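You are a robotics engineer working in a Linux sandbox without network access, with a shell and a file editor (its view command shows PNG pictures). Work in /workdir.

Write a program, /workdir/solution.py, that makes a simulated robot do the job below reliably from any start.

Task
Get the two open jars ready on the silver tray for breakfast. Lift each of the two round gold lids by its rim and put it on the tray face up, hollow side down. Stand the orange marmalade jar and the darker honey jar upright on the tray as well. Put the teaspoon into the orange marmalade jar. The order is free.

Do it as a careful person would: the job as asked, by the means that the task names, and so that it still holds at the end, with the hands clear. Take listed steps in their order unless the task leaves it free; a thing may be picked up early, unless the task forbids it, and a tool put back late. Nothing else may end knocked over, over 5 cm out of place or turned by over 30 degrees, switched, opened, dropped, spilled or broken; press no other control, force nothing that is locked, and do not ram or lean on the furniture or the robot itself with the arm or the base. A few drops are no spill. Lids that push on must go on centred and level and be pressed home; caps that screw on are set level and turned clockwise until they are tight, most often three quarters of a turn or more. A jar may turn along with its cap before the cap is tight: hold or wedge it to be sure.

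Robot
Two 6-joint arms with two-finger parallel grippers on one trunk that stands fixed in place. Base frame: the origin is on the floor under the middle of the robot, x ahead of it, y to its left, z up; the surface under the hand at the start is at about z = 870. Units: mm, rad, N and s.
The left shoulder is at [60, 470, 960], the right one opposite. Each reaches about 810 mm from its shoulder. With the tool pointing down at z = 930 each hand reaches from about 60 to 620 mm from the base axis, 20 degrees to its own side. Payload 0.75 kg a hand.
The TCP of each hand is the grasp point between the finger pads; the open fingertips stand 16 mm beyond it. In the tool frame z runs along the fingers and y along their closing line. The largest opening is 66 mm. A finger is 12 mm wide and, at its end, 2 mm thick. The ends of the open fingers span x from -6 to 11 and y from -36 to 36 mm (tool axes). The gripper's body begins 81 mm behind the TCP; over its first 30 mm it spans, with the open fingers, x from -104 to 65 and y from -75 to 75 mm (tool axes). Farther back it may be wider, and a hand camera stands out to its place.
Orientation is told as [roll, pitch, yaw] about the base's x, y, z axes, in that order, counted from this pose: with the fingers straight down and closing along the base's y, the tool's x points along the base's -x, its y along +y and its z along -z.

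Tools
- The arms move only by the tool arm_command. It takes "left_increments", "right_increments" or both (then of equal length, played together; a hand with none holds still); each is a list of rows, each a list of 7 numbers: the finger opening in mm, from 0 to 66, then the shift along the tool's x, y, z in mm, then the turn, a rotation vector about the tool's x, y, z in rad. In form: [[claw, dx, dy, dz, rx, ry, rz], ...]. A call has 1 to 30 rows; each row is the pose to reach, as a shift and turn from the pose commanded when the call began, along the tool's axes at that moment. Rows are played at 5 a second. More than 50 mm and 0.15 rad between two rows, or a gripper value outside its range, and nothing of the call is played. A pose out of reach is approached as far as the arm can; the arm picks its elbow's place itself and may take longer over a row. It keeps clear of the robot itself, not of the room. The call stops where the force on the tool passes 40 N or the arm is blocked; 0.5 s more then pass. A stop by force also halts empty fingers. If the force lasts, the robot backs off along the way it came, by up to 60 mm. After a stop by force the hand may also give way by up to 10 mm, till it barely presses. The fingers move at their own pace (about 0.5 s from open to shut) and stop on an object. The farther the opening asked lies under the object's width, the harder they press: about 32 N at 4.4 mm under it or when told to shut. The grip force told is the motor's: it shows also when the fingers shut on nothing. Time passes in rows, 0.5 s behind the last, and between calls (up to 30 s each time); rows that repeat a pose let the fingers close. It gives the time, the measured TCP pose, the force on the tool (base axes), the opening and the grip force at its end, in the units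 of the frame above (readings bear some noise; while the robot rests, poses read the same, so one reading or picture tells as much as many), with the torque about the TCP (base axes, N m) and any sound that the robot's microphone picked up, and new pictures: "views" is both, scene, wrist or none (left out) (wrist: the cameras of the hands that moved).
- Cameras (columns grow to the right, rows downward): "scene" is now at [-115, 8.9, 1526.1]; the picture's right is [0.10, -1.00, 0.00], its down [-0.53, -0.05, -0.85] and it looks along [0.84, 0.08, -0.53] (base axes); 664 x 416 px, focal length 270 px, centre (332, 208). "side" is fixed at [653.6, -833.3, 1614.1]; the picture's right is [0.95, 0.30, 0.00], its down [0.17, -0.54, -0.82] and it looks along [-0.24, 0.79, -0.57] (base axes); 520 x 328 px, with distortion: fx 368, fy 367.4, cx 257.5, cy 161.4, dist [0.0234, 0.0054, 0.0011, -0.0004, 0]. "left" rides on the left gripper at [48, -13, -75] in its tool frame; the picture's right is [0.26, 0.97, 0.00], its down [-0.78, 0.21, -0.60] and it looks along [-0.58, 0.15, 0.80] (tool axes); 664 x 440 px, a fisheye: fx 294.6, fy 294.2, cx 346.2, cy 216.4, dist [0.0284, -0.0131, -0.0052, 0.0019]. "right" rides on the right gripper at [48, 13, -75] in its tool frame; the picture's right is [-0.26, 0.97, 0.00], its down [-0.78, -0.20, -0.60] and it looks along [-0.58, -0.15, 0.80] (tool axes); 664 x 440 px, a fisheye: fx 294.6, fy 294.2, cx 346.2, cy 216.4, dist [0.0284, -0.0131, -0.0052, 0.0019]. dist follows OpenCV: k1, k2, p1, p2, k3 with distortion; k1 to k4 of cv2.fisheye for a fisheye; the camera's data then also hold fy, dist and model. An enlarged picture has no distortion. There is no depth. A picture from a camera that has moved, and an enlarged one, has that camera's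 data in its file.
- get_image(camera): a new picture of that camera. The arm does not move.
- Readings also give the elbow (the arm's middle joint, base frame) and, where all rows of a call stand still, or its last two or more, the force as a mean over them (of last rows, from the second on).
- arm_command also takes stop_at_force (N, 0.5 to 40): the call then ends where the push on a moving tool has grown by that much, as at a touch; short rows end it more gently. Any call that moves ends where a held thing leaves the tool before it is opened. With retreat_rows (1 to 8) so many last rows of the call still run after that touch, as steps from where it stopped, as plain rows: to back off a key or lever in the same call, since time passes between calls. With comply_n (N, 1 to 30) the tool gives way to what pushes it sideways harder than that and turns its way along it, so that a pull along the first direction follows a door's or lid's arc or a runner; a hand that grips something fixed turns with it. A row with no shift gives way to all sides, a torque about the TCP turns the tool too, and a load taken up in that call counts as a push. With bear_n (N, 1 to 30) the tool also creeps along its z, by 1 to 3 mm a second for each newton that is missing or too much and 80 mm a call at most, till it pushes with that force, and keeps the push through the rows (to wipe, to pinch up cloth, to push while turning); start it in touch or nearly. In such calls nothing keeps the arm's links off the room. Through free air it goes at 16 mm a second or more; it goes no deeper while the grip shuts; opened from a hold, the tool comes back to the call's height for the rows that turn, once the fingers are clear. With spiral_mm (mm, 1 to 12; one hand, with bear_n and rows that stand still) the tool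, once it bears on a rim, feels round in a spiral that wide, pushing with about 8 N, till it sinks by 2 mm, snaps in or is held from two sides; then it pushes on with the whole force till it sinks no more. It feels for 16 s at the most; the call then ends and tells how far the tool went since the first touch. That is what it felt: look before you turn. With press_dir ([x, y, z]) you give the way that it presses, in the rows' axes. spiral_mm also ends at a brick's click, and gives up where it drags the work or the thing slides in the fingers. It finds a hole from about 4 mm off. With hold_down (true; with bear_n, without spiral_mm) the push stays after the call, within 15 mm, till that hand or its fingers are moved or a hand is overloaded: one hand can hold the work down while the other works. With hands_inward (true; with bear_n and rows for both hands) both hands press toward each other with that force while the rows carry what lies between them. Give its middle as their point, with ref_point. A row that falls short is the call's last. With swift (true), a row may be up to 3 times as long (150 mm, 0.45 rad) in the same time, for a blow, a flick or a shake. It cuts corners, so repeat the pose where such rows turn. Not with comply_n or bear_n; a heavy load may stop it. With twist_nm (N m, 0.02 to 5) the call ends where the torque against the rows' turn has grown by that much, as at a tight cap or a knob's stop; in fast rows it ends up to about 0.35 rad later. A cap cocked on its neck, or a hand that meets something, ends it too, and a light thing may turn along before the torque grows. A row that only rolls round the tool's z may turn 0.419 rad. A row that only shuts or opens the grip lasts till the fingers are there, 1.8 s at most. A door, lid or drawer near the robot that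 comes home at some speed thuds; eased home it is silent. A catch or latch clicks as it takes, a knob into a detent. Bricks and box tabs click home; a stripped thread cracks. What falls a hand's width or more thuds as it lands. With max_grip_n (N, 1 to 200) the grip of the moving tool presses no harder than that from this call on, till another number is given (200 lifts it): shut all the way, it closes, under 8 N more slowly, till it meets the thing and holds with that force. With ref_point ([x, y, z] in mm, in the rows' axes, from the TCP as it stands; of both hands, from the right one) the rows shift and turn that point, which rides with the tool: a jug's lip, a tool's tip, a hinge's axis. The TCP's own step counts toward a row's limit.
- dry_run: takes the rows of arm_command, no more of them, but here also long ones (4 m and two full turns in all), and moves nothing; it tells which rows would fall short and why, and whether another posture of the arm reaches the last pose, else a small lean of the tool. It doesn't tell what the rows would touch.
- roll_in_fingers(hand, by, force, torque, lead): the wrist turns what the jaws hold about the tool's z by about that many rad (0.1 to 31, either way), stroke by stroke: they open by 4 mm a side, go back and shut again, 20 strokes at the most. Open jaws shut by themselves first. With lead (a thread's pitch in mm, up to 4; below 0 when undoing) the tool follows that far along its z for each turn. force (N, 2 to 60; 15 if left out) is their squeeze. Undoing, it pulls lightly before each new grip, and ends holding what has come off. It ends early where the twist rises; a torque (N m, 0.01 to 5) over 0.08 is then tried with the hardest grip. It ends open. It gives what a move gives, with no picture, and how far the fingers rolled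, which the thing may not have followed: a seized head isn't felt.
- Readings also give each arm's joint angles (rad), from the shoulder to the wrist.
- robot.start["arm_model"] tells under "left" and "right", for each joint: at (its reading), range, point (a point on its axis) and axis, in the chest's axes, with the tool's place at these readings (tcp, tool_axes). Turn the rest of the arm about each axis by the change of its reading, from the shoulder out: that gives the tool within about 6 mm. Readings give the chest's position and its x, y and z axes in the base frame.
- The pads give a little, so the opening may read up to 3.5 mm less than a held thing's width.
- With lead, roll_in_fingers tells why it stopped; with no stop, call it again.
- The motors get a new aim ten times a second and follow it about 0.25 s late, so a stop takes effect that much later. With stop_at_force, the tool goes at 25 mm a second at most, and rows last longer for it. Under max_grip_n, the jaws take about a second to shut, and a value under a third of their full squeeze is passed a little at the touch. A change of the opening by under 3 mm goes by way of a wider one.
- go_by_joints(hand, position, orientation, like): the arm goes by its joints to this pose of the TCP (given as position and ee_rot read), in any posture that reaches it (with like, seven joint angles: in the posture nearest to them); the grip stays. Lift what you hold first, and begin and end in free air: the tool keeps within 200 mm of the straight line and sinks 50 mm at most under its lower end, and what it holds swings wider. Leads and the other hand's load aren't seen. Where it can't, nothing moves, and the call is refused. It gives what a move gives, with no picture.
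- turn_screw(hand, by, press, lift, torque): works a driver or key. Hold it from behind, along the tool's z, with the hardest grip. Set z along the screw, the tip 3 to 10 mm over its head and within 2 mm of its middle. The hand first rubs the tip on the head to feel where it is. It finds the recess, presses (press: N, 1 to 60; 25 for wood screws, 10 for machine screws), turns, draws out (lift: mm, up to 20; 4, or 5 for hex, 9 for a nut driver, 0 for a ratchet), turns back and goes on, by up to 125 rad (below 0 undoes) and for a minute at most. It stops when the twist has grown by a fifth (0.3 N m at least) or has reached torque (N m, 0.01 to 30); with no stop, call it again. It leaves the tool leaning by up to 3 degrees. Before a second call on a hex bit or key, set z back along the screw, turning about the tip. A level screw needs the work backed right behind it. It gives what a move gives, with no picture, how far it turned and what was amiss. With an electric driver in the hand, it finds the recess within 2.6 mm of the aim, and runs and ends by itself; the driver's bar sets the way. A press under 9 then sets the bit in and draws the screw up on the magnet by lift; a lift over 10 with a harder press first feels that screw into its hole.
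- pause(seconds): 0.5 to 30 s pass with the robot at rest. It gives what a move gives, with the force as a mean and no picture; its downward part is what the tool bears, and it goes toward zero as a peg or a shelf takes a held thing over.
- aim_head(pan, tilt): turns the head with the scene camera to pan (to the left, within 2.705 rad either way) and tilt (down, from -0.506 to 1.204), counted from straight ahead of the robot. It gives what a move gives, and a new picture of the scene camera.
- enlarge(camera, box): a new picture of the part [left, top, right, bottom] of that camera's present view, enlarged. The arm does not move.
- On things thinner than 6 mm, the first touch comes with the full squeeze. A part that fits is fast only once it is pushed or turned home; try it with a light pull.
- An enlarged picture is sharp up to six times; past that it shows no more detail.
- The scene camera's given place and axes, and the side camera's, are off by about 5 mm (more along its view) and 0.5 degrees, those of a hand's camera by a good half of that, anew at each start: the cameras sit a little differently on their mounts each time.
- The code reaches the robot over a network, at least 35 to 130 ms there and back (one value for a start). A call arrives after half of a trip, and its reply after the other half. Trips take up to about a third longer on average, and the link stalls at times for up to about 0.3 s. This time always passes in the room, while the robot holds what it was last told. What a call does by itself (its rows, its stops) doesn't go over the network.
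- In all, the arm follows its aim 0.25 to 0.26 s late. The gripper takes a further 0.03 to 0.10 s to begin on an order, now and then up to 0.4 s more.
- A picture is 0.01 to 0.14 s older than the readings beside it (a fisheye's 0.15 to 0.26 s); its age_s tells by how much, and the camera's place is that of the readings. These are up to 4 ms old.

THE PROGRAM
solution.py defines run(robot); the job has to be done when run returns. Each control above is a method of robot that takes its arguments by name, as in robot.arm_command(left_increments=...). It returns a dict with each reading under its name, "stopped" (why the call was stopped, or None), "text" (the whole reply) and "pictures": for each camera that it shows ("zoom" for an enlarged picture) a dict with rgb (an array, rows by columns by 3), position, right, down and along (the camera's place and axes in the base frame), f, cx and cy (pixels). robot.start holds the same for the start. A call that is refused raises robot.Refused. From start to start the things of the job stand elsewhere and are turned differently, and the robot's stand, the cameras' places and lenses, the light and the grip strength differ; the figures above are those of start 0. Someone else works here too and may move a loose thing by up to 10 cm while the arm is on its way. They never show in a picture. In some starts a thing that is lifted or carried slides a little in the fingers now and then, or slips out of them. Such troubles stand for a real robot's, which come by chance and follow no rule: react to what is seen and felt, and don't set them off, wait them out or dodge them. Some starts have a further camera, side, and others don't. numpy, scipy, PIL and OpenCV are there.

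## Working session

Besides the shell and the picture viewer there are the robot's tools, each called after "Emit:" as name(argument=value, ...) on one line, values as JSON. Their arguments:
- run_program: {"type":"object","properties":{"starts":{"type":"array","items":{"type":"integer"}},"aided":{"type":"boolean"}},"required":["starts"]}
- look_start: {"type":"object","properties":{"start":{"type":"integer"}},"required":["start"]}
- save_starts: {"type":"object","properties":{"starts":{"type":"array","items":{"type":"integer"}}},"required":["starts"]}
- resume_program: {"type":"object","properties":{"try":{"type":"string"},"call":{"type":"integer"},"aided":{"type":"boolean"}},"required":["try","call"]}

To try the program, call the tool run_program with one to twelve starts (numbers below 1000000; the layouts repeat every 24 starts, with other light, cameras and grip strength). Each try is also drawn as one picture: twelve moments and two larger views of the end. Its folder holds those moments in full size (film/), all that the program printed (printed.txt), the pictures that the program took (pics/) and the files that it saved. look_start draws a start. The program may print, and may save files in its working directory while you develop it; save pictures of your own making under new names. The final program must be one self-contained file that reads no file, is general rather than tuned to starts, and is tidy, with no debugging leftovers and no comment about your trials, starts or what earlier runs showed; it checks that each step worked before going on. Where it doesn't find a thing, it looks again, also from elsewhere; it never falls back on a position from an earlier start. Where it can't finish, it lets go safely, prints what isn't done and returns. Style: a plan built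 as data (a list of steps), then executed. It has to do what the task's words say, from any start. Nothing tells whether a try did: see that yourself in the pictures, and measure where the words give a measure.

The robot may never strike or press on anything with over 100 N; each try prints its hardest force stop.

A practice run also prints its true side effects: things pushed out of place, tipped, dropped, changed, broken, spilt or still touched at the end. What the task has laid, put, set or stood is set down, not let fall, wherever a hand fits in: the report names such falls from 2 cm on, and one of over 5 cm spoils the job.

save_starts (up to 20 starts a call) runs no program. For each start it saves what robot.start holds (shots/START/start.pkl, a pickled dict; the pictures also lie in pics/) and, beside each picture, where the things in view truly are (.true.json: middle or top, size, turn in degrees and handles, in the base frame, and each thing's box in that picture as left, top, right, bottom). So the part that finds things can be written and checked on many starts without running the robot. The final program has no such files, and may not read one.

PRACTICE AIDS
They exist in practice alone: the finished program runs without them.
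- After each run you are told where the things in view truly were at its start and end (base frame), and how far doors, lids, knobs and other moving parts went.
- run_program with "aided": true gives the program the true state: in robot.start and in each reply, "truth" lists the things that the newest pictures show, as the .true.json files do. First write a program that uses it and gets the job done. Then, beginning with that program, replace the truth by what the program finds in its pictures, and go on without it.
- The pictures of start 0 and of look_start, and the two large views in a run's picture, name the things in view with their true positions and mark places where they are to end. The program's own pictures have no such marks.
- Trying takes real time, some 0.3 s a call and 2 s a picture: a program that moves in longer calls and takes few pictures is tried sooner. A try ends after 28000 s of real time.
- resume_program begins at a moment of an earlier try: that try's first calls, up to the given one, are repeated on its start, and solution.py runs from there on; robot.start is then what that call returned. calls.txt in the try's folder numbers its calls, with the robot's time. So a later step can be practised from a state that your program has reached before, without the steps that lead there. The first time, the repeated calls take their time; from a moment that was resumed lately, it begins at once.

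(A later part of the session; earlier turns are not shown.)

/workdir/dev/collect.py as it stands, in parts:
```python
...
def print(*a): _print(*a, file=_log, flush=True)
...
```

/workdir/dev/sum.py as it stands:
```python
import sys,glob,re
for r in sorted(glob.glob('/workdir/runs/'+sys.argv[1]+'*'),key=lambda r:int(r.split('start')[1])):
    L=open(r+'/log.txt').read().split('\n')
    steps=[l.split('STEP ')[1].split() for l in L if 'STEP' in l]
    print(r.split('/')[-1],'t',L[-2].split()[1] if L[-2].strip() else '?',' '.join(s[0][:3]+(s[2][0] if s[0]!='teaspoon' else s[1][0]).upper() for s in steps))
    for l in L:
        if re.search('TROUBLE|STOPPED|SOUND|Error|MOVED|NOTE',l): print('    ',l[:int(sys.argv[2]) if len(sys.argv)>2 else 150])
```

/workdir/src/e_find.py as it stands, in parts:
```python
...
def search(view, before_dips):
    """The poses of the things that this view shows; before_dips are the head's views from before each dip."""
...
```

```bash
cd /workdir; python dev/sum.py 055 150 | grep -v NOTE; echo; grep -E 'scene|STEP' runs/055_start146/log.txt | cut -c1-210
```

```text
055_start136 t 403 honR marL secL firR firL teaL
055_start143 t 478 firR honR secL secR marL teaL
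055_start144 t 310 firR secL honR marL teaL
     156   274 MOVED teaspoon [361.0, 286.0, 877.0] -> [362.0, 286.0, 877.0] yaw -111.0 -> -111.0 tilt 5
055_start145 t 316 secL marL honR firR teaL
055_start146 t 406 honR firR secL marL teaR teaR teaR teaR teaR teaR
     132   252 TROUBLE the right hand does not see the marmalade jar where it was
     141   280 TROUBLE the right hand does not see the marmalade jar where it was
     150   309 TROUBLE the right hand does not see the marmalade jar where it was
     159   336 TROUBLE the right hand does not see the marmalade jar where it was
     168   364 TROUBLE the right hand does not see the marmalade jar where it was
     177   392 TROUBLE the right hand does not see the marmalade jar where it was
055_start147 t 535 firR secR honR firR secR marL marR teaR teaR
     248   442 MOVED teaspoon [310.0, -279.0, 877.0] -> [341.0, -210.0, 877.0] yaw 61.0 -> 62.0 tilt 0
     252   448 TROUBLE the right hand does not see the teaspoon where it was
055_start148 t 308 honR secL marL firR teaL
055_start149 t 334 honR marL firR secL teaR teaR
     141   260 MOVED teaspoon [327.0, -49.0, 877.0] -> [357.0, -103.0, 877.0] yaw 44.0 -> 44.0 tilt 18
     145   265 TROUBLE the right hand does not see the teaspoon where it was
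     174   320 STOPPED stopped in row 11 (right hand): the held thing left the tool; the commanded pose is now the measured one
     174   320 SOUND heard: thud
     178   328 TROUBLE the right arm was stopped: stopped in row 11 (right hand): the held thing left the tool; the commanded pose is now the measured one
055_start150 t 358 marL firR honR secL secR teaL
055_start151 t 354 firR marL honR secL teaL
055_start152 t 390 firL secL honR honL marL teaL
055_start153 t 305 firR honR marL secL teaL

  7    12 scene hon [ 659. -478.][-7.  0.] fir [ 466. -357.][-4. -1.] tra [ 588. -144.][-8. -3.] tea [316.  83.][-0. -3.] sec [468. 160.][-2. -4.] mar [717. 225.][-7. -5.] cup [843. -45.] 0.95 /0.58/1.0 0.56 /0
  7    12 STEP honey jar right 45 0.0 0 [ 627.7 -188.1  870. ]
 35    79 scene hon [ 639. -185.][-0. -4.] fir [ 466. -357.][-4. -1.] tra [ 588. -144.][-8. -3.] tea [315.  82.][-1. -4.] sec [468. 160.][-2. -4.] mar [717. 225.][-7. -5.] cup [843. -45.] 0.96 /0.58/1.0 0.57 /0
 35    79 STEP first lid right 25 0.0 0 [ 502.6 -167.6  870. ]
 64   126 scene hon [ 639. -185.][-0. -4.] fir [ 510. -166.][ 1. -3.] tra [ 588. -144.][-8. -3.] tea [316.  83.][-0. -3.] sec [468. 160.][-2. -4.] mar [717. 225.][-7. -5.] cup [843. -45.] 0.96 /0.58/1.0 0.57 /0
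 64   126 STEP second lid left 45 0.0 0 [479.1 -82.2 870. ]
 95   178 scene hon [ 639. -185.][-0. -4.] fir [ 510. -166.][ 1. -3.] tra [ 588. -144.][-8. -3.] tea [315.  82.][-1. -4.] sec [481. -86.][ 1. -4.] mar [717. 225.][-7. -5.] cup [843. -45.] 0.96 /0.59/1.0 0.57 /0
 95   178 STEP marmalade jar left 75 0.0 0 [563.7 -72.6 870. ]
129   238 scene hon [ 639. -185.][-0. -4.] fir [ 510. -166.][ 1. -3.] tra [ 588. -144.][-8. -3.] tea [315.  82.][-1. -4.] sec [480. -85.][ 0. -3.] mar [550. -83.][-1. -3.] cup [843. -45.] 0.96 /0.58/1.0 0.66 /0
129   238 STEP teaspoon right 8 0.0 0.0 -51
138   266 scene hon [ 639. -185.][-0. -4.] fir [ 510. -166.][ 1. -3.] tra [ 588. -144.][-8. -3.] tea [315.  82.][-1. -4.] sec [481. -85.][ 1. -3.] mar [550. -83.][-1. -3.] cup [843. -45.] 0.96 /0.58/1.0 0.65 /0
138   266 STEP teaspoon right 0 0.0 0.0 -51
147   294 scene hon [ 639. -185.][-0. -4.] fir [ 510. -166.][ 1. -3.] tra [ 588. -144.][-8. -3.] tea [315.  82.][-1. -4.] sec [481. -85.][ 1. -3.] mar [550. -83.][-1. -3.] cup [843. -45.] 0.96 /0.58/1.0 0.66 /0
147   294 STEP teaspoon right 8 0.0 0.0 -51
156   322 scene hon [ 639. -185.][-0. -4.] fir [ 510. -166.][ 1. -3.] tra [ 588. -144.][-8. -3.] tea [315.  82.][-1. -4.] sec [481. -86.][ 1. -4.] mar [550. -83.][-1. -3.] cup [843. -45.] 0.96 /0.58/1.0 0.66 /0
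156   322 STEP teaspoon right 0 0.0 0.0 -51
165   350 scene hon [ 639. -185.][-0. -4.] fir [ 510. -166.][ 1. -3.] tra [ 588. -144.][-8. -3.] tea [315.  82.][-1. -4.] sec [481. -85.][ 1. -3.] mar [550. -83.][-1. -3.] cup [843. -45.] 0.96 /0.59/1.0 0.66 /0
165   350 STEP teaspoon right 8 0.0 0.0 -38
174   378 scene hon [ 639. -185.][-0. -4.] fir [ 510. -166.][ 1. -3.] tra [ 590. -144.][-6. -3.] tea [315.  82.][-1. -4.] sec [481. -86.][ 1. -4.] mar [550. -83.][-1. -3.] cup [843. -45.] 0.96 /0.59/1.0 0.66 /0
174   378 STEP teaspoon right 8 0.0 0.0 -51
183   406 scene hon [ 639. -185.][-0. -4.] fir [ 510. -166.][ 1. -3.] tra [ 588. -144.][-8. -3.] tea [315.  82.][-1. -4.] sec [481. -85.][ 1. -3.] mar [550. -83.][-1. -3.] cup [843. -45.] 0.96 /0.58/1.0 0.66 /0
```

```bash
cd /workdir && awk '$1>=125' runs/055_start149/log.txt | cut -c1-260; echo; grep -E 'scene|STEP' runs/055_start143/log.txt | cut -c1-200 | tail -7
```

```text
128   229 scene hon [ 607. -165.][-2. 12.] mar [549.  -4.][-0. 11.] cup [845.   9.] fir [ 508. -162.][-0. 11.] sec [504.  66.][ 2. 11.] tra [556. -46.][-4.  9.] tea [325. -38.][-2. 11.] 0.99 /0.55/0.9 0.73 /0.71/1.0 0.58 /0.63/1.0 0.98 /1.00/1.0 0.96 /1.00/1.0
128   229 STEP teaspoon right 0 0.0 0.0 -51
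131   241  sight marmalade jar sup 0.96 vis 1.00 cov 0.60 at [557.8 -13.3 882. ] moved [ 9.  -9.2 12. ] tilt [-1.   2.2] mount 1.00 true [549.0, -15.0] foot [874.0, 977.0] tilt 0 yaw 179.0
133   243  sight marmalade jar sup 0.60 vis 1.00 cov 0.63 at [558.5 -15.7 881. ] moved [ 0.7 -2.4 -1. ] tilt [-2.1  4.1] mount 1.00 true [549.0, -15.0] foot [874.0, 977.0] tilt 0 yaw 179.0
140   258  spoon 0.80 [330. -38. 874.] moved [5. 0. 4.] yaw 48.6 true [327.0, -49.0] foot [870.0, 884.0] tilt 0 yaw 44.0
141   260 MOVED teaspoon [327.0, -49.0, 877.0] -> [357.0, -103.0, 877.0] yaw 44.0 -> 44.0 tilt 18
142   260  spoon 0.01 [322. -25. 878.] moved [-8. 13.  4.] yaw 40.0 true [357.0, -103.0] foot [866.0, 889.0] tilt 18 yaw 44.0
145   265   look spoon left true [357.0, -103.0] foot [866.0, 889.0] tilt 18 yaw 44.0
145   265 TROUBLE the right hand does not see the teaspoon where it was
150   272 scene hon [ 607. -165.][-2. 12.] mar [549.  -4.][-0. 11.] cup [845.   9.] fir [ 508. -162.][-0. 11.] sec [504.  66.][ 2. 11.] tra [556. -46.][-4.  9.] tea [353. -92.][-4. 10.] 0.99 /0.55/0.9 0.73 /0.69/1.0 0.58 /0.64/1.0 0.98 /1.00/1.0 0.96 /1.00/1.0
150   272 STEP teaspoon right 0 0.0 0.0 -51
153   284  sight marmalade jar sup 0.96 vis 1.00 cov 0.60 at [558.2 -14.1 882.6] moved [  9.4 -10.1  12.6] tilt [-1.   2.2] mount 1.00 true [549.0, -15.0] foot [874.0, 977.0] tilt 0 yaw 179.0
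155   286  sight marmalade jar sup 0.61 vis 1.00 cov 0.65 at [558.  -15.7 880.5] moved [-0.2 -1.6 -2.2] tilt [-2.1  3.9] mount 1.00 true [549.0, -15.0] foot [874.0, 977.0] tilt 0 yaw 179.0
162   301  spoon 0.72 [364.  -93.5 868. ] moved [11. -1. -2.] yaw 44.3 true [357.0, -103.0] foot [866.0, 889.0] tilt 18 yaw 44.0
164   304  spoon 0.77 [361.  -92.5 866. ] moved [-3.  1. -2.] yaw 45.2 true [357.0, -103.0] foot [866.0, 889.0] tilt 18 yaw 44.0
169   310   touch [  0.4  -4.7  -9.  -10.2 -10.4]
171   312   spoon gripped err [-0.6  0.8  3.9] deg [-0.  -0.3 -0.6] w 7.9 F [9.8 0.7 0.5] q [0.91, 0.37, 1.66, 0.0, 1.11, 0.13]
172   314   look spoon lifted true [357.0, -106.0] foot [893.0, 918.0] tilt 18 yaw 43.0
174   320 STOPPED stopped in row 11 (right hand): the held thing left the tool; the commanded pose is now the measured one
174   320 SOUND heard: thud
178   328   look spoon left true [452.0, -42.0] foot [859.0, 899.0] tilt 155 yaw -82.0
178   328 TROUBLE the right arm was stopped: stopped in row 11 (right hand): the held thing left the tool; the commanded pose is now the measured one
183   334 scene hon [ 607. -165.][-2. 12.] mar [549.  -4.][-0. 11.] cup [845.   9.] fir [ 508. -162.][-0. 11.] sec [504.  66.][ 2. 11.] tra [564. -46.][4. 9.] tea [448. -32.][-4. 10.] 0.99 /0.56/0.9 0.73 /0.71/1.0 0.59 /0.65/1.0 0.98 /1.00/1.0 0.97 /1.00/1.0 0

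108   192 scene mar [718. 167.][12. -3.] tra [ 600. -132.][14. -7.] fir [ 521. -158.][18. -6.] sec [405.  38.][11. -5.] hon [ 633. -163.][19. -6.] cup [870. -68.] tea [352. 110.][14. -4.] 0.97 /0.65/1
108   192 STEP second lid right 35 0.0 0 [552.9 -63.9 870. ]
137   242 scene mar [718. 167.][12. -3.] tra [ 602. -132.][16. -7.] sec [562. -66.][18. -5.] fir [ 521. -158.][18. -6.] hon [ 634. -163.][20. -6.] cup [870. -68.] tea [352. 110.][14. -4.] 0.97 /0.64/1
137   242 STEP marmalade jar left 65 0.0 60 [469.6 -81.6 870. ]
196   349 scene mar [471. -78.][15. -5.] tra [ 604. -132.][18. -7.] fir [ 521. -158.][18. -6.] hon [ 634. -163.][20. -6.] cup [870. -68.] tea [352. 110.][14. -4.] 0.97 /0.64/1.0 0.83 /0.67/1.0 0.6 /0.
196   349 STEP teaspoon left 0 0.0 0.0 -51
257   478 scene mar [475. -79.][15. -6.] tra [ 602. -132.][16. -7.] fir [ 521. -158.][18. -6.] hon [ 634. -163.][20. -6.] cup [870. -68.] tea [475. -79.] 0.95 /0.65/1.0 0.9 /0.73/1.0 0.67 /0.67/1.0 0.
```

```bash
cd /workdir && grep ' sight marm' runs/055_start146/log.txt | awk '$1>129' | cut -c1-200; ls runs/055_start146 | grep -E '^v1[3-4]'; python - <<'E'
from PIL import Image
a=Image.open('/workdir/runs/055_start146/v132.jpg'); b=Image.open('/workdir/runs/055_start149/h183.png'); c=Image.open('/workdir/runs/055_start143/h257.png')
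print(b.size)
W=Image.new('RGB',(1400,880)); W.paste(a,(0,0)); W.paste(Image.open('/workdir/runs/055_start149/v178.jpg'),(700,0))
W.paste(b.crop((560,120,860,320)).resize((660,440),Image.LANCZOS),(0,440)); W.paste(c.crop((600,100,900,300)).resize((660,440),Image.LANCZOS),(700,440)); W.save('/workdir/dev/m.png')
E
```

```text
132   252  sight marmalade jar sup 0.55 vis 1.00 cov 0.53 at [545.2 -92.1 868.7] moved [-4.5 -9.6 -1.3] tilt [4.7 0.1] mount 1.00 true [551.0, -80.0] foot [874.0, 977.0] tilt 0 yaw -147.0
141   280  sight marmalade jar sup 0.53 vis 1.00 cov 0.54 at [545.3 -91.4 869.7] moved [-4.4 -8.8 -0.3] tilt [4.3 0.9] mount 1.00 true [551.0, -80.0] foot [874.0, 977.0] tilt 0 yaw -147.0
150   309  sight marmalade jar sup 0.50 vis 1.00 cov 0.51 at [544.8 -92.  868.6] moved [-5.  -9.3 -1.4] tilt [4.7 0.2] mount 1.00 true [551.0, -80.0] foot [874.0, 977.0] tilt 0 yaw -147.0
159   336  sight marmalade jar sup 0.50 vis 1.00 cov 0.55 at [546.2 -91.  869.7] moved [-3.5 -8.4 -0.3] tilt [4.1 1.1] mount 1.00 true [551.0, -80.0] foot [874.0, 977.0] tilt 0 yaw -147.0
168   364  sight marmalade jar sup 0.54 vis 1.00 cov 0.50 at [545.3 -90.5 867.7] moved [-4.5 -7.9 -2.3] tilt [4.6 1.3] mount 1.00 true [551.0, -80.0] foot [874.0, 977.0] tilt 0 yaw -147.0
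177   392  sight marmalade jar sup 0.51 vis 1.00 cov 0.53 at [545.1 -91.5 868. ] moved [-4.6 -8.8 -2. ] tilt [4.5 0.8] mount 1.00 true [551.0, -80.0] foot [874.0, 977.0] tilt 0 yaw -147.0
v132.jpg
v141.jpgTraceback (most recent call last):
  File "<stdin>", line 2, in <module>
    fp = builtins.open(filename, "rb")
FileNotFoundError: [Errno 2] No such file or directory: '/workdir/runs/055_start143/h257.png'
```

View /workdir/dev/m.png

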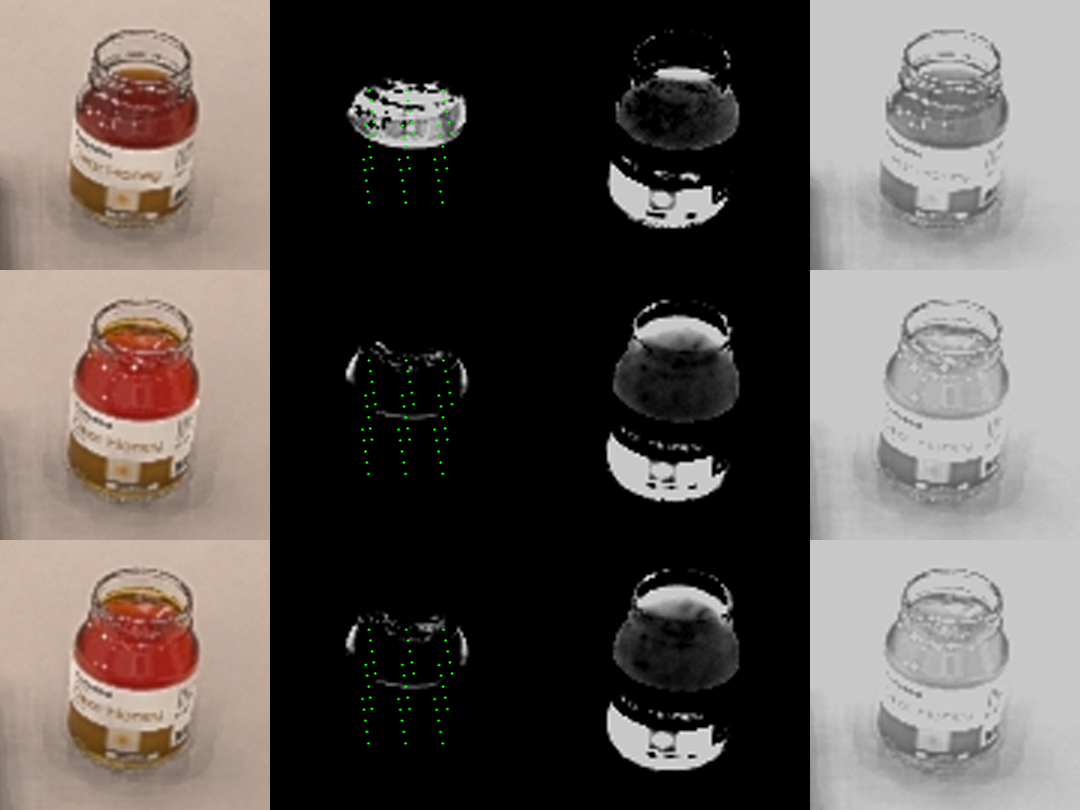

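```bash
cd /workdir && python - <<'E'
from PIL import Image; import glob
a=Image.open('/workdir/runs/055_start146/v132.jpg'); b=Image.open('/workdir/runs/055_start149/h183.png'); f=sorted(glob.glob('/workdir/runs/055_start143/h*.png')); print(f[-3:]); c=Image.open(f[-3])
print(b.size)
W=Image.new('RGB',(1400,880)); W.paste(a,(0,0)); W.paste(Image.open('/workdir/runs/055_start149/v178.jpg'),(700,0))
W.paste(b.crop((560,120,860,320)).resize((660,440),Image.LANCZOS),(0,440)); W.paste(c.crop((600,100,900,300)).resize((660,440),Image.LANCZOS),(700,440)); W.save('/workdir/dev/m.png')
E
```

```text
['/workdir/runs/055_start143/h235.png', '/workdir/runs/055_start143/h238.png', '/workdir/runs/055_start143/h241.png']
(1328, 416)
```

View /workdir/dev/m.png

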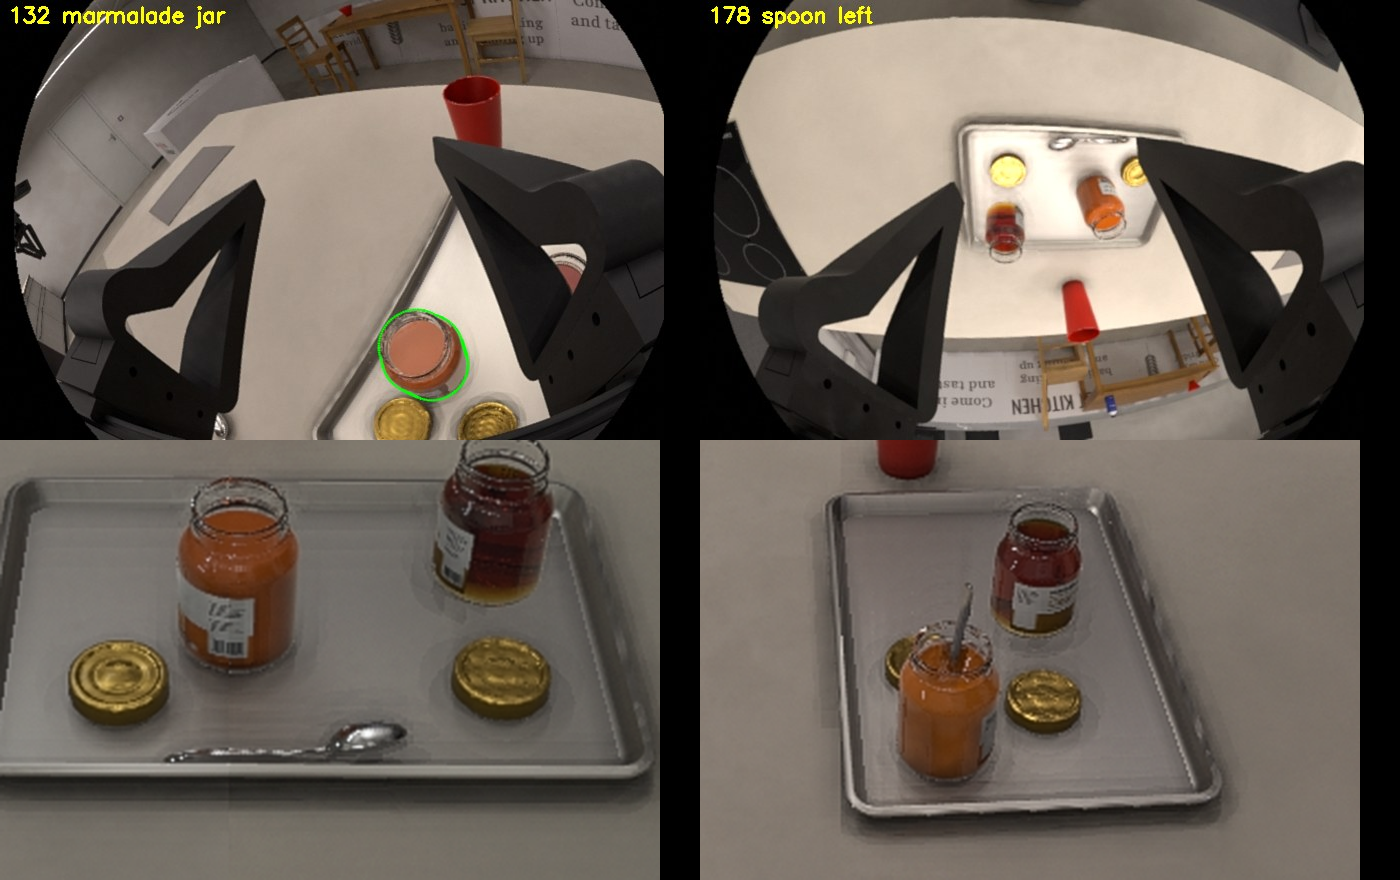

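```bash
cd /workdir && ls runs/055_start143/pics | grep -E 'left|right' | grep png | tail -7; python - <<'E'
from PIL import Image; import glob,re,os,numpy as np
f=[x for x in sorted(glob.glob('/workdir/runs/055_start143/pics/*')) if re.search(r'(left|right)\.(png|jpg)$',x)][-6:]
W=Image.new('RGB',(1494,660))
for k,x in enumerate(f): W.paste(Image.open(x).resize((498,330),Image.LANCZOS),(498*(k%3),330*(k//3)))
W.save('/workdir/dev/m.png')
A=[];B=[]
for r in sorted(glob.glob('/workdir/runs/05[3-9]_start*')):
    for t in open(r+'/log.txt').read().split('STEP ')[1:]:
        if t.startswith('teaspoon'):
            s=re.findall(r'sight marmalade jar sup ([\d.]+) vis ([\d.]+) cov ([\d.]+)',t.split(' scene ')[0])
            if s: A.append((float(s[0][0]),float(s[0][2]),r[14:]))
            if len(s)>1: B.append((float(s[1][0]),float(s[1][2]),r[14:]))
print(len(A),sorted(A)[:14]); print(sorted(B)[:10]); print('cover',min(a[1] for a in A),min(a[1] for a in B))
E
```

```text
264_left.png
279_left.png
281_left.png
283_left.png
288_right.png
290_right.png
292_right.png
54 [(0.5, 0.51, '055_start146'), (0.5, 0.55, '055_start146'), (0.51, 0.53, '055_start146'), (0.53, 0.54, '055_start146'), (0.54, 0.5, '055_start146'), (0.55, 0.53, '055_start146'), (0.65, 0.6, '053_start130'), (0.65, 0.83, '054_start135'), (0.66, 0.5, '053_start125'), (0.66, 0.9, '053_start131'), (0.67, 0.92, '054_start140'), (0.68, 0.89, '053_start119'), (0.69, 0.85, '055_start136'), (0.71, 0.8, '055_start143')]
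[(0.57, 0.86, '055_start143'), (0.6, 0.63, '055_start149'), (0.61, 0.65, '055_start149'), (0.61, 0.8, '055_start136'), (0.61, 0.81, '055_start152'), (0.64, 0.67, '053_start130'), (0.64, 0.75, '054_start136'), (0.65, 0.42, '053_start122'), (0.65, 0.72, '055_start147'), (0.65, 0.81, '054_start136')]
cover 0.32 0.31
```

View /workdir/dev/m.png

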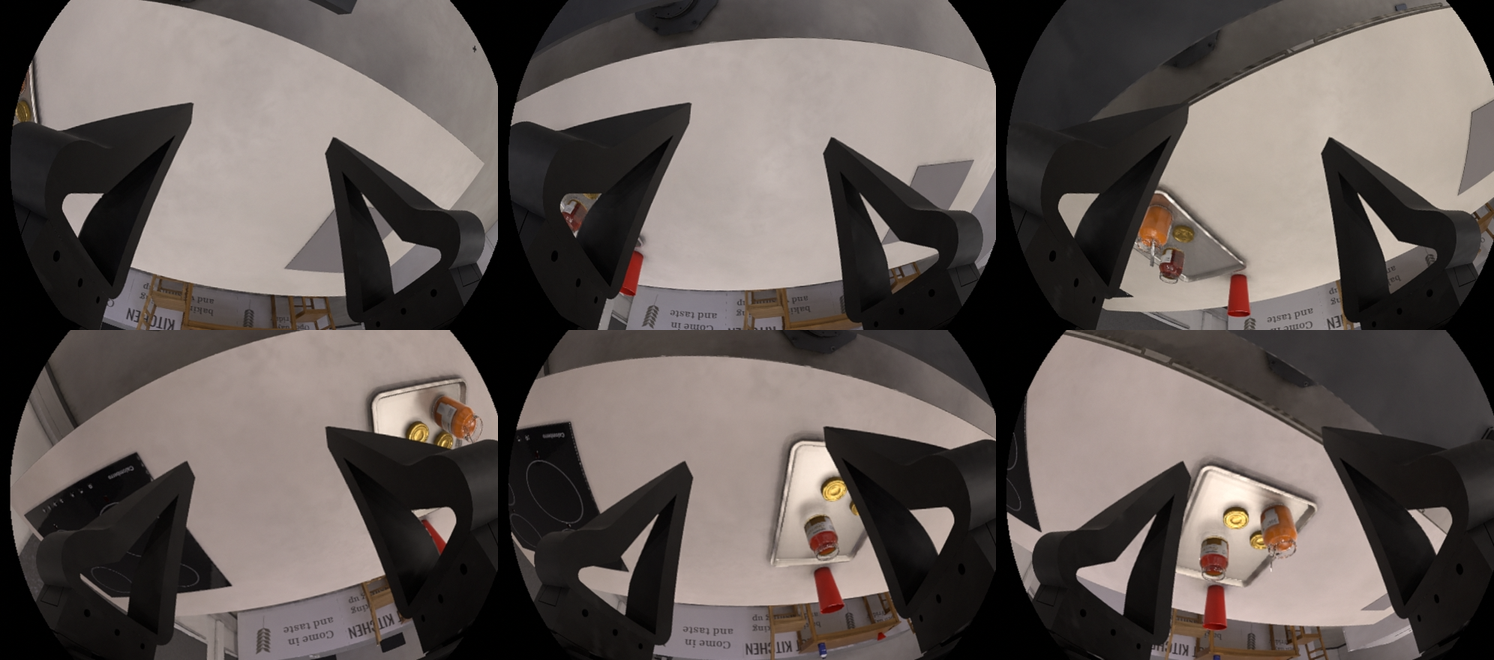

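```bash
cd /workdir && wc -l src/*.py && cat src/a_head.py src/b_arm.py src/c_view.py
```

```text
  116 src/a_head.py
  233 src/b_arm.py
  137 src/c_view.py
  159 src/d_shapes.py
  193 src/e_find.py
  340 src/f_plan.py
  105 src/g_hand.py
  235 src/h_do.py
 1518 total
"""Breakfast tray: two lids and two open jars go onto the tray, the teaspoon into the marmalade.

The head camera surveys the counter, a plan (a list of steps) is made from what it shows, and
the steps are carried out one by one. Each grasp is steered by the hand's own camera. After
each step the counter is surveyed again, and the plan is made anew if anything is amiss.
Units are mm and rad, in the base frame unless the tool frame is named.
"""
import contextlib
import copy
import itertools
import re
from dataclasses import dataclass, replace

import cv2
import numpy as np
from scipy.spatial.transform import Rotation

TABLE = 870.0
AHEAD, LEFT, UP = np.eye(3)
HANDS = ("left", "right")
OPEN, NARROW = 66.0, 24.0


class Trouble(Exception):
    """A step did not work out; the counter has to be looked at again."""


class Stopped(Trouble):
    """The robot broke off a move."""


# ---------------------------------------------------------------- geometry

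def unit(v):
    return v / np.maximum(np.linalg.norm(v, axis=-1, keepdims=True), 1e-9)


def wrap(angle):
    return (angle + np.pi) % (2 * np.pi) - np.pi


def turn(vector):
    return Rotation.from_rotvec(vector).as_matrix()


def turn_of(matrix):
    return Rotation.from_matrix(matrix).as_rotvec()


def about_y(angle):
    c, s = np.cos(angle), np.sin(angle)
    return np.array([[c, 0, s], [0, 1, 0], [-s, 0, c]])


def about_z(angle):
    c, s = np.cos(angle), np.sin(angle)
    return np.array([[c, -s, 0], [s, c, 0], [0, 0, 1]])


def heading(vector):
    return np.arctan2(vector[..., 1], vector[..., 0])


def level(angle):
    """The horizontal unit vector with that heading."""
    return np.stack([np.cos(angle), np.sin(angle), np.zeros_like(angle, float)], axis=-1)


def apart(a, b):
    """Horizontal distance."""
    return np.hypot(a[..., 0] - b[..., 0], a[..., 1] - b[..., 1])


@dataclass(frozen=True, eq=False)
class Pose:
    at: np.ndarray
    axes: np.ndarray

    def place(self, points):
        """From this frame to the base frame."""
        return self.at + np.asarray(points, float) @ self.axes.T

    def local(self, points):
        """From the base frame to this frame."""
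        return (np.asarray(points, float) - self.at) @ self.axes

    def times(self, inner):
        return Pose(self.place(inner.at), self.axes @ inner.axes)

    def holding(self, outer):
        """The other pose as seen from this frame."""
        return Pose(self.local(outer.at), self.axes.T @ outer.axes)

    def inverse(self):
        return Pose(-self.at @ self.axes, self.axes.T)

    def shifted(self, by):
        return Pose(self.at + by, self.axes)

    def turned(self, vector, pivot):
        matrix = turn(vector)
        return Pose(pivot + matrix @ (self.at - pivot), matrix @ self.axes)

    def toward(self, other, part):
        rotation = turn(part * turn_of(other.axes @ self.axes.T))
        return Pose(self.at + part * (other.at - self.at), rotation @ self.axes)

    def gap(self, other):
        """Distance and angle to the other pose."""
        return np.linalg.norm(other.at - self.at), np.linalg.norm(turn_of(other.axes @ self.axes.T))


def upright(at, yaw=0.0):
    return Pose(np.array(at, float), about_z(yaw))


# ---------------------------------------------------------------- arm kinematics

FINGERS_DOWN = np.diag([-1.0, 1.0, -1.0])
SHOULDER = {"left": np.array([60.0, 470.0, 960.0]), "right": np.array([60.0, -470.0, 960.0])}
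UPPER_ARM, UPPER_BEND = np.hypot(300.0, 60.0), np.arctan2(60.0, 300.0)
FOREARM, HAND_LENGTH = 300.0, 200.0
WRIST = -HAND_LENGTH * UP
# The wrist is told by its sideways bend, its bend in the arm's plane and its twist.
JOINT_LOW = np.array([-3.054, -1.815, UPPER_BEND + 0.05, -1.5, -1.832, -3.054])
JOINT_HIGH = np.array([3.054, 1.221, 3.106, 1.5, 2.199, 3.054])


def tool_axes(yaw, pitch, twist=0.0):
    """Fingers leaning by pitch from straight down toward the heading yaw; untwisted, they close level."""
    return about_z(yaw) @ about_y(-pitch) @ FINGERS_DOWN @ about_z(twist)


def bearing(hand, point):
    return heading(point - SHOULDER[hand])


def within_reach(hand, pose):
    """The pose, drawn toward the shoulder if the arm would be stretched."""
    wrist = pose.place(WRIST) - SHOULDER[hand]
    excess = np.hypot(*wrist[:2]) - np.sqrt(585.0 ** 2 - wrist[2] ** 2)
    return pose.shifted(-max(excess, 0) * level(heading(wrist)))


def skeleton(hand, joints):
    """Elbow, wrist and tool pose at these joint angles."""
    swing = about_z(joints[0])
    elbow = SHOULDER[hand] + UPPER_ARM * (swing @ about_y(joints[1] + UPPER_BEND))[:, 2]
    forearm = swing @ about_y(joints[1] + joints[2])
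    wrist = elbow + FOREARM * forearm[:, 2]
    axes = forearm @ turn([joints[3], joints[4], 0]) @ about_z(joints[5])
    return elbow, wrist, Pose(wrist + HAND_LENGTH * axes[:, 2], axes)


def joints_for(hand, pose):
    """Joint angles for a tool pose, elbow up; stretched out if it is too far."""
    wrist = pose.place(WRIST) - SHOULDER[hand]
    bend = np.arccos(np.clip((wrist @ wrist - UPPER_ARM ** 2 - FOREARM ** 2) / (2 * UPPER_ARM * FOREARM), -1, 1))
    lean = np.arctan2(np.hypot(wrist[0], wrist[1]), wrist[2])
    shoulder = lean - np.arctan2(FOREARM * np.sin(bend), UPPER_ARM + FOREARM * np.cos(bend)) - UPPER_BEND
    swing, elbow = heading(wrist), bend + UPPER_BEND
    rest = (about_z(swing) @ about_y(shoulder + elbow)).T @ pose.axes
    wrist_bend = unit(np.cross(UP, rest[:, 2])) * np.arctan2(np.hypot(*rest[:2, 2]), rest[2, 2])
    return np.array([swing, shoulder, elbow, *wrist_bend[:2], heading((turn(-wrist_bend) @ rest)[:, 0])])


def levers(joints):
    """How far the upper arm, the forearm and the hand each reach out, in m."""
    return np.array([UPPER_ARM, FOREARM, HAND_LENGTH]) / 1000 * np.sin(np.cumsum(joints[[1, 2, 4]]) + [UPPER_BEND, 0, 0])


def lag(joints, way, load):
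    """How far weight and friction keep the soft joints from their command; load counts in jars."""
    upper, fore, tool = levers(joints)
    own = np.array([0, upper + 0.6 * fore + 0.2 * tool, fore + 0.33 * tool, 0, tool, 0])
    borne = np.array([0, upper + fore + tool, fore + tool, 0, tool, 0]) * load
    sag = own * [0, 68, 21, 0, 18, 0] + borne * [0, 23, 16, 0, 60, 0]
    friction = [2.8, 7.5, 3, 0, 4, 1.5] + own * [0, 31, 10, 0, 0, 0] + borne * [0, 8, 3, 0, 0, 0]
    return (sag - way * friction) / 1000


def playable(joints):
    """The joints within their ranges; a nearly straight wrist is kept in the arm's plane, or it would have to flip."""
    joints = np.clip(joints, JOINT_LOW, JOINT_HIGH)
    if abs(joints[3]) < 0.06:
        bend = max(abs(joints[4]), 0.015)
        joints[3:5] = np.clip(joints[3], -0.1 * bend, 0.1 * bend), np.copysign(bend, joints[4])
    return joints


def overtaxed(hand, pose):
    """Whether the shoulder is too weak to draw in a jar that is held there."""
    return levers(joints_for(hand, pose)) @ [1.15, 0.75, 0.35] > 0.492


def raised(hand, pose, height):
    """The pose that the elbow alone reaches at that height over this one."""
    joints = joints_for(hand, pose)
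    slant = joints[1] + joints[2]
    outward = FOREARM * (np.sqrt(1 - (np.cos(slant) + height / FOREARM) ** 2) - np.sin(slant))
    return pose.shifted(height * UP + outward * level(joints[0]))


def resting(hand, outward):
    """A pose high over the counter's front edge, with the arm swung outward by that angle."""
    return skeleton(hand, np.array([outward if hand == "left" else -outward, -0.28, 1.53, 0, 1.89, 0]))[2]


def eased(length):
    """Parts of a way of that many strides, starting and ending gently."""
    count = int(np.ceil(1.5 * max(length, 0.1)))
    parts = np.arange(1, count + 1) / count
    return parts * parts * (3 - 2 * parts)


def between(hand, start, goal, part):
    """That part of the way from one point to others, going round the shoulder."""
    shoulder = SHOULDER[hand]
    angle, radius, height = (first + part * (last - first) for first, last in (
        (bearing(hand, start), bearing(hand, goal)), (apart(start, shoulder), apart(goal, shoulder)),
        (start[2] - shoulder[2], goal[..., 2] - shoulder[2])))
    return shoulder + radius[..., None] * level(angle) + height[..., None] * UP


def glided(hand, start, goal, stride):
    """Poses along the way round the shoulder; the tool turns along with the arm's plane."""
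    distance, angle = start.gap(goal)
    first, last = (Pose(pose.at, about_z(-bearing(hand, pose.at)) @ pose.axes) for pose in (start, goal))
    ways = [(between(hand, start.at, goal.at, part), first.toward(last, part).axes)
            for part in eased(max(distance / stride, angle / 0.1))]
    return [Pose(at, about_z(bearing(hand, at)) @ axes) for at, axes in ways]


def swung(hand, start, goal, stride):
    """Poses along the way on which every joint turns evenly."""
    first, last = joints_for(hand, start), joints_for(hand, goal)
    distance, angle = start.gap(goal)
    length = max(distance / stride, max(np.abs(last - first).max(), angle) / 0.12)
    return [skeleton(hand, first + part * (last - first))[2] for part in eased(length)]


class Arm:
    """Moves one hand by its readings and makes up for the lag of its joints."""

    LEAST_TURN = np.array([0.001, 0.002, 0.002, 0.0, 0.004, 0.003])

    def __init__(self, robot, hand):
        self.robot, self.hand = robot, hand
        self.note(robot.start)
        self.aim = self.pose
        self.opening, self.load = OPEN, 0.0

    def note(self, reply):
        hand = self.hand
        axes = Rotation.from_euler("xyz", reply[hand + "_ee_rot"]).as_matrix() @ FINGERS_DOWN
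        self.pose = Pose(np.array(reply[hand + "_position"], float), axes)
        self.width = reply[hand + "_gripper_width"]
        self.joints = joints_for(hand, self.pose)

    def play(self, aims):
        """Sends the aims as rows, as many calls as it takes."""
        dense, last = [], self.aim
        for aim in aims:
            distance, angle = last.gap(aim)
            count = int(max(distance / 48, angle / 0.145)) + 1
            dense += [last.toward(aim, (k + 1) / count) for k in range(count)]
            last = aim
        for first in range(0, len(dense), 30):
            part = dense[first:first + 30]
            steps = [self.aim.holding(aim) for aim in part]
            rows = [[float(v) for v in (self.opening, *s.at, *turn_of(s.axes))] for s in steps]
            self.end_move(self.robot.arm_command(**{self.hand + "_increments": rows}), part)

    def end_move(self, reply, aims):
        """Keeps track of the pose that the robot takes as commanded, also where it broke off."""
        self.note(reply)
        aims = [self.aim, *aims]
        self.aim = aims[-1]
        short = re.search(r"out of reach.*?row (\d+).*?short by ([\d.]+) mm", reply["text"])
        if reply["stopped"]:
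            self.aim = skeleton(self.hand, self.joints - lag(self.joints, 0, 0))[2]
            raise Stopped(f"the {self.hand} arm was stopped: {reply['stopped']}")
        if short:
            before, missed = aims[int(short[1]) - 1:][:2]
            self.aim = missed.toward(before, min(float(short[2]) / (missed.gap(before)[0] + 1e-3), 1))
            raise Stopped(f"the {self.hand} arm fell short of its goal")

    def follow(self, poses):
        """Goes through the poses, each joint led by its lag."""
        reached, way, aims = self.joints, np.zeros(6), []
        for pose in poses:
            wanted = joints_for(self.hand, pose)
            moves = (np.abs(wanted - reached) > self.LEAST_TURN) | (np.sign(wanted - reached) == way)
            way = np.where(moves, np.sign(wanted - reached), way)
            reached = np.where(moves, wanted, reached)
            aims.append(skeleton(self.hand, playable(reached - lag(reached, way, self.load)))[2])
        self.play(aims + aims[-1:])

    def go(self, goal, stride=25.0):
        self.follow(glided(self.hand, self.pose, goal, stride))

    def swing(self, goal, stride=40.0):
        self.follow(swung(self.hand, self.pose, goal, stride))

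    def rise(self, goal, stride):
        """Goes up or down to the goal; with a load to its height by the elbow alone, for the shoulder is weak."""
        if not self.load:
            return self.go(goal, stride)
        start = Pose(self.pose.at, goal.axes)
        heights = eased(abs(goal.at[2] - start.at[2]) / stride) * (goal.at[2] - start.at[2])
        self.follow([raised(self.hand, start, height) for height in heights])

    def grip(self, opening):
        self.opening = opening
        self.play([self.aim] * 4)

    def touch_down(self, pose, leeway):
        """Sinks from that pose, by up to leeway, till the arm follows no further."""
        heights = [np.inf, self.pose.at[2]]
        for depth in np.arange(4.0, leeway + 1, 4.0):
            try:
                self.rise(pose.shifted(-depth * UP), 4.0)
            except Stopped:
                break
            heights.append(self.pose.at[2])
            if heights[-3] - heights[-1] < 2.5:
                break
        else:
            raise Trouble(f"the {self.hand} hand felt nothing under it")
        LOG('  touch', np.array(heights[1:]) - pose.at[2])
        self.load = 0.0
        self.relax()

    def relax(self):
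        """Aims at where the arm is, so that it neither presses nor springs when it lets go."""
        self.follow([self.pose])

    def park(self):
        """Goes out of the head's view, to a pose that is commanded outright."""
        aim = resting(self.hand, 0.5)
        if self.aim.gap(aim)[0] < 0.01:
            return
        if self.pose.gap(aim)[0] > 60:
            self.swing(aim)
        orientation = Rotation.from_matrix(aim.axes @ FINGERS_DOWN).as_euler("xyz")
        self.end_move(self.robot.go_by_joints(hand=self.hand, position=aim.at.tolist(), orientation=orientation.tolist(),
                                              like=[-0.5, -0.28, 0, 1.53, 0, 1.89, 0]), [aim])


# ---------------------------------------------------------------- pictures

class View:
    """A picture together with the camera that took it."""

    def __init__(self, picture, pose=None):
        self.rgb = picture["rgb"].astype(np.float32)
        self.size = np.array(self.rgb.shape[1::-1])
        self.focal = np.array([picture["f"], picture.get("fy", picture["f"])])
        self.middle = np.array([picture["cx"], picture["cy"]])
        self.model, self.dist = picture.get("model"), picture.get("dist")
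        axes = np.stack([picture["right"], picture["down"], picture["along"]], axis=1)
        self.pose = pose or Pose(np.array(picture["position"], float), Rotation.from_matrix(axes).as_matrix())
        self.usable = np.ones(self.rgb.shape[:2], np.float32)
        if self.model == "fisheye":
            self.usable = cv2.erode((self.rgb.max(axis=2) > 8).astype(np.float32), np.ones((5, 5)))

    def pixels(self, points):
        seen = self.pose.local(points)
        off = np.maximum(np.hypot(seen[..., 0], seen[..., 1]), 1e-9)
        angle = np.minimum(np.arctan2(off, seen[..., 2]), 1.45)
        if self.model == "fisheye":
            radius = angle * np.polyval([*self.dist[::-1], 1.0], angle ** 2)
        else:
            radius = np.tan(angle)
            if self.model == "radial":
                radius = radius * np.polyval([*self.dist[1::-1], 1.0], np.minimum(radius, 1.5) ** 2)
        return self.middle + self.focal * seen[..., :2] * (radius / off)[..., None]

    def scale(self, point):
        """Pixels per mm at that point."""
        return self.focal[0] / np.linalg.norm(point - self.pose.at)

    def shows(self, point, margin=0):
        pixel = self.pixels(point)
        return bool(np.all(pixel >= margin) and np.all(pixel < self.size - margin))


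def sample(image, pixels):
    """Values at pixels (rows x columns x 2); zero outside the picture."""
    return cv2.remap(image, pixels.astype(np.float32), None, cv2.INTER_LINEAR)


def blurred(image, sigma):
    return cv2.GaussianBlur(image, (0, 0), sigma)


def slopes(image):
    return cv2.Sobel(image, cv2.CV_32F, 1, 0, scale=0.125), cv2.Sobel(image, cv2.CV_32F, 0, 1, scale=0.125)


def disc(radius):
    return cv2.getStructuringElement(cv2.MORPH_ELLIPSE, (2 * int(radius) + 1,) * 2)


def closed(mask, radius):
    return cv2.morphologyEx(mask, cv2.MORPH_CLOSE, disc(radius))


def ramp(values, low, high):
    return np.clip((values - low) / (high - low), 0, 1).astype(np.float32)


def in_picture(view, points, outward):
    """Pixels of outline points and the outline's normals there."""
    pixels = view.pixels(points)
    return pixels, unit(view.pixels(points + 0.2 * outward) - pixels)


def seek(view, mask, outline, pose, shifts, blur):
    """Of the shifted poses, the one whose outline lies best on the mask's edge, with its score."""
    points, outward = outline(pose, view.pose.at)
    normals = in_picture(view, points, outward)[1]
    slope_x, slope_y = (s * view.usable for s in slopes(blurred(mask, blur)))
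    pixels = view.pixels(points + shifts[:, None])
    fall = -(sample(slope_x, pixels) * normals[:, 0] + sample(slope_y, pixels) * normals[:, 1])
    scores = fall.mean(axis=1) * blur * 2.5
    return pose.shifted(shifts[scores.argmax()]), scores.max()


def match(view, mask, pattern, poses, shifts):
    """Of the poses, each with all the shifts, the one whose pattern agrees best with the mask, with its score."""
    points, weights = pattern
    scores = np.array([sample(mask, view.pixels(pose.place(points) + shifts[:, None])) @ weights for pose in poses])
    which, shift = np.unravel_index(scores.argmax(), scores.shape)
    return poses[which].shifted(shifts[shift]), scores.max()


@dataclass
class Fit:
    pose: Pose
    support: float      # the part of the visible outline that lies on an edge
    visible: float      # the part of the outline that the picture shows


def fit(view, mask, outline, start, expected, pivot, spread, reach=6.0, swell=0.0):
    """Moves a rigid outline from start onto the mask's edge.

    spread holds the standard deviations of its shift and its turn about pivot from the expected
    pose; reach and swell (by how much the mask is wider than the thing) are in pixels.
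    """
    pose, spread = start, np.maximum(np.asarray(spread, float), 1e-5)
    for width in (reach / 2, reach / 3, reach / 5, 0.9, 0.7):
        width = max(width, 0.7)
        points, outward = outline(pose, view.pose.at)
        pixels, normals = in_picture(view, points, outward)
        motions = [np.broadcast_to(axis, points.shape) for axis in np.eye(3)]
        motions += [np.cross(axis, points - pivot) for axis in np.eye(3)]
        jacobian = np.stack([((view.pixels(points + 1e-3 * m) - pixels) * normals).sum(1) * 1e3 for m in motions], 1)
        offsets = np.arange(-np.ceil(3.5 * width), np.ceil(3.5 * width) + 0.1, 0.5)
        probes = pixels[:, None] + (offsets + swell)[:, None] * normals[:, None]
        usable = sample(view.usable, probes).min(axis=1) > 0.99
        fall = np.maximum(-np.gradient(sample(mask, probes), axis=1), 0) * usable[:, None]
        rotation = turn_of(pose.axes @ expected.axes.T)
        so_far = np.r_[pose.at - expected.turned(rotation, pivot).at, rotation]
        step, weight = np.zeros(6), np.zeros(len(points))
        for _ in range(6):
            near = fall * np.exp(-0.5 * ((offsets - (jacobian @ step)[:, None]) / width) ** 2)
            total = near.sum(axis=1) + 1e-6
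            wanted, weight = near @ offsets / total, total / (total + 0.3)
            weighted = jacobian.T * weight * (30 / len(points) / width ** 2)
            step = np.linalg.solve(weighted @ jacobian + np.diag(spread ** -2), weighted @ wanted - so_far / spread ** 2)
        pose = pose.turned(step[3:], pivot).shifted(step[:3])
    return Fit(pose, float((weight > 0.35).sum() / max(usable.sum(), 1)), float(usable.mean()))


def grid(*spans):
    """All shifts on a grid; each span is (direction, half length, step)."""
    lines = [np.outer(np.arange(-np.floor(half / step), np.floor(half / step) + 1) * step, way) for way, half, step in spans]
    return np.array([sum(parts) for parts in itertools.product(*lines)])


def curve_outline(points, tangents, eye):
    """Outline of a curve that runs anticlockwise round a thing as seen from eye."""
    return points, unit(np.cross(tangents, eye - points))
```

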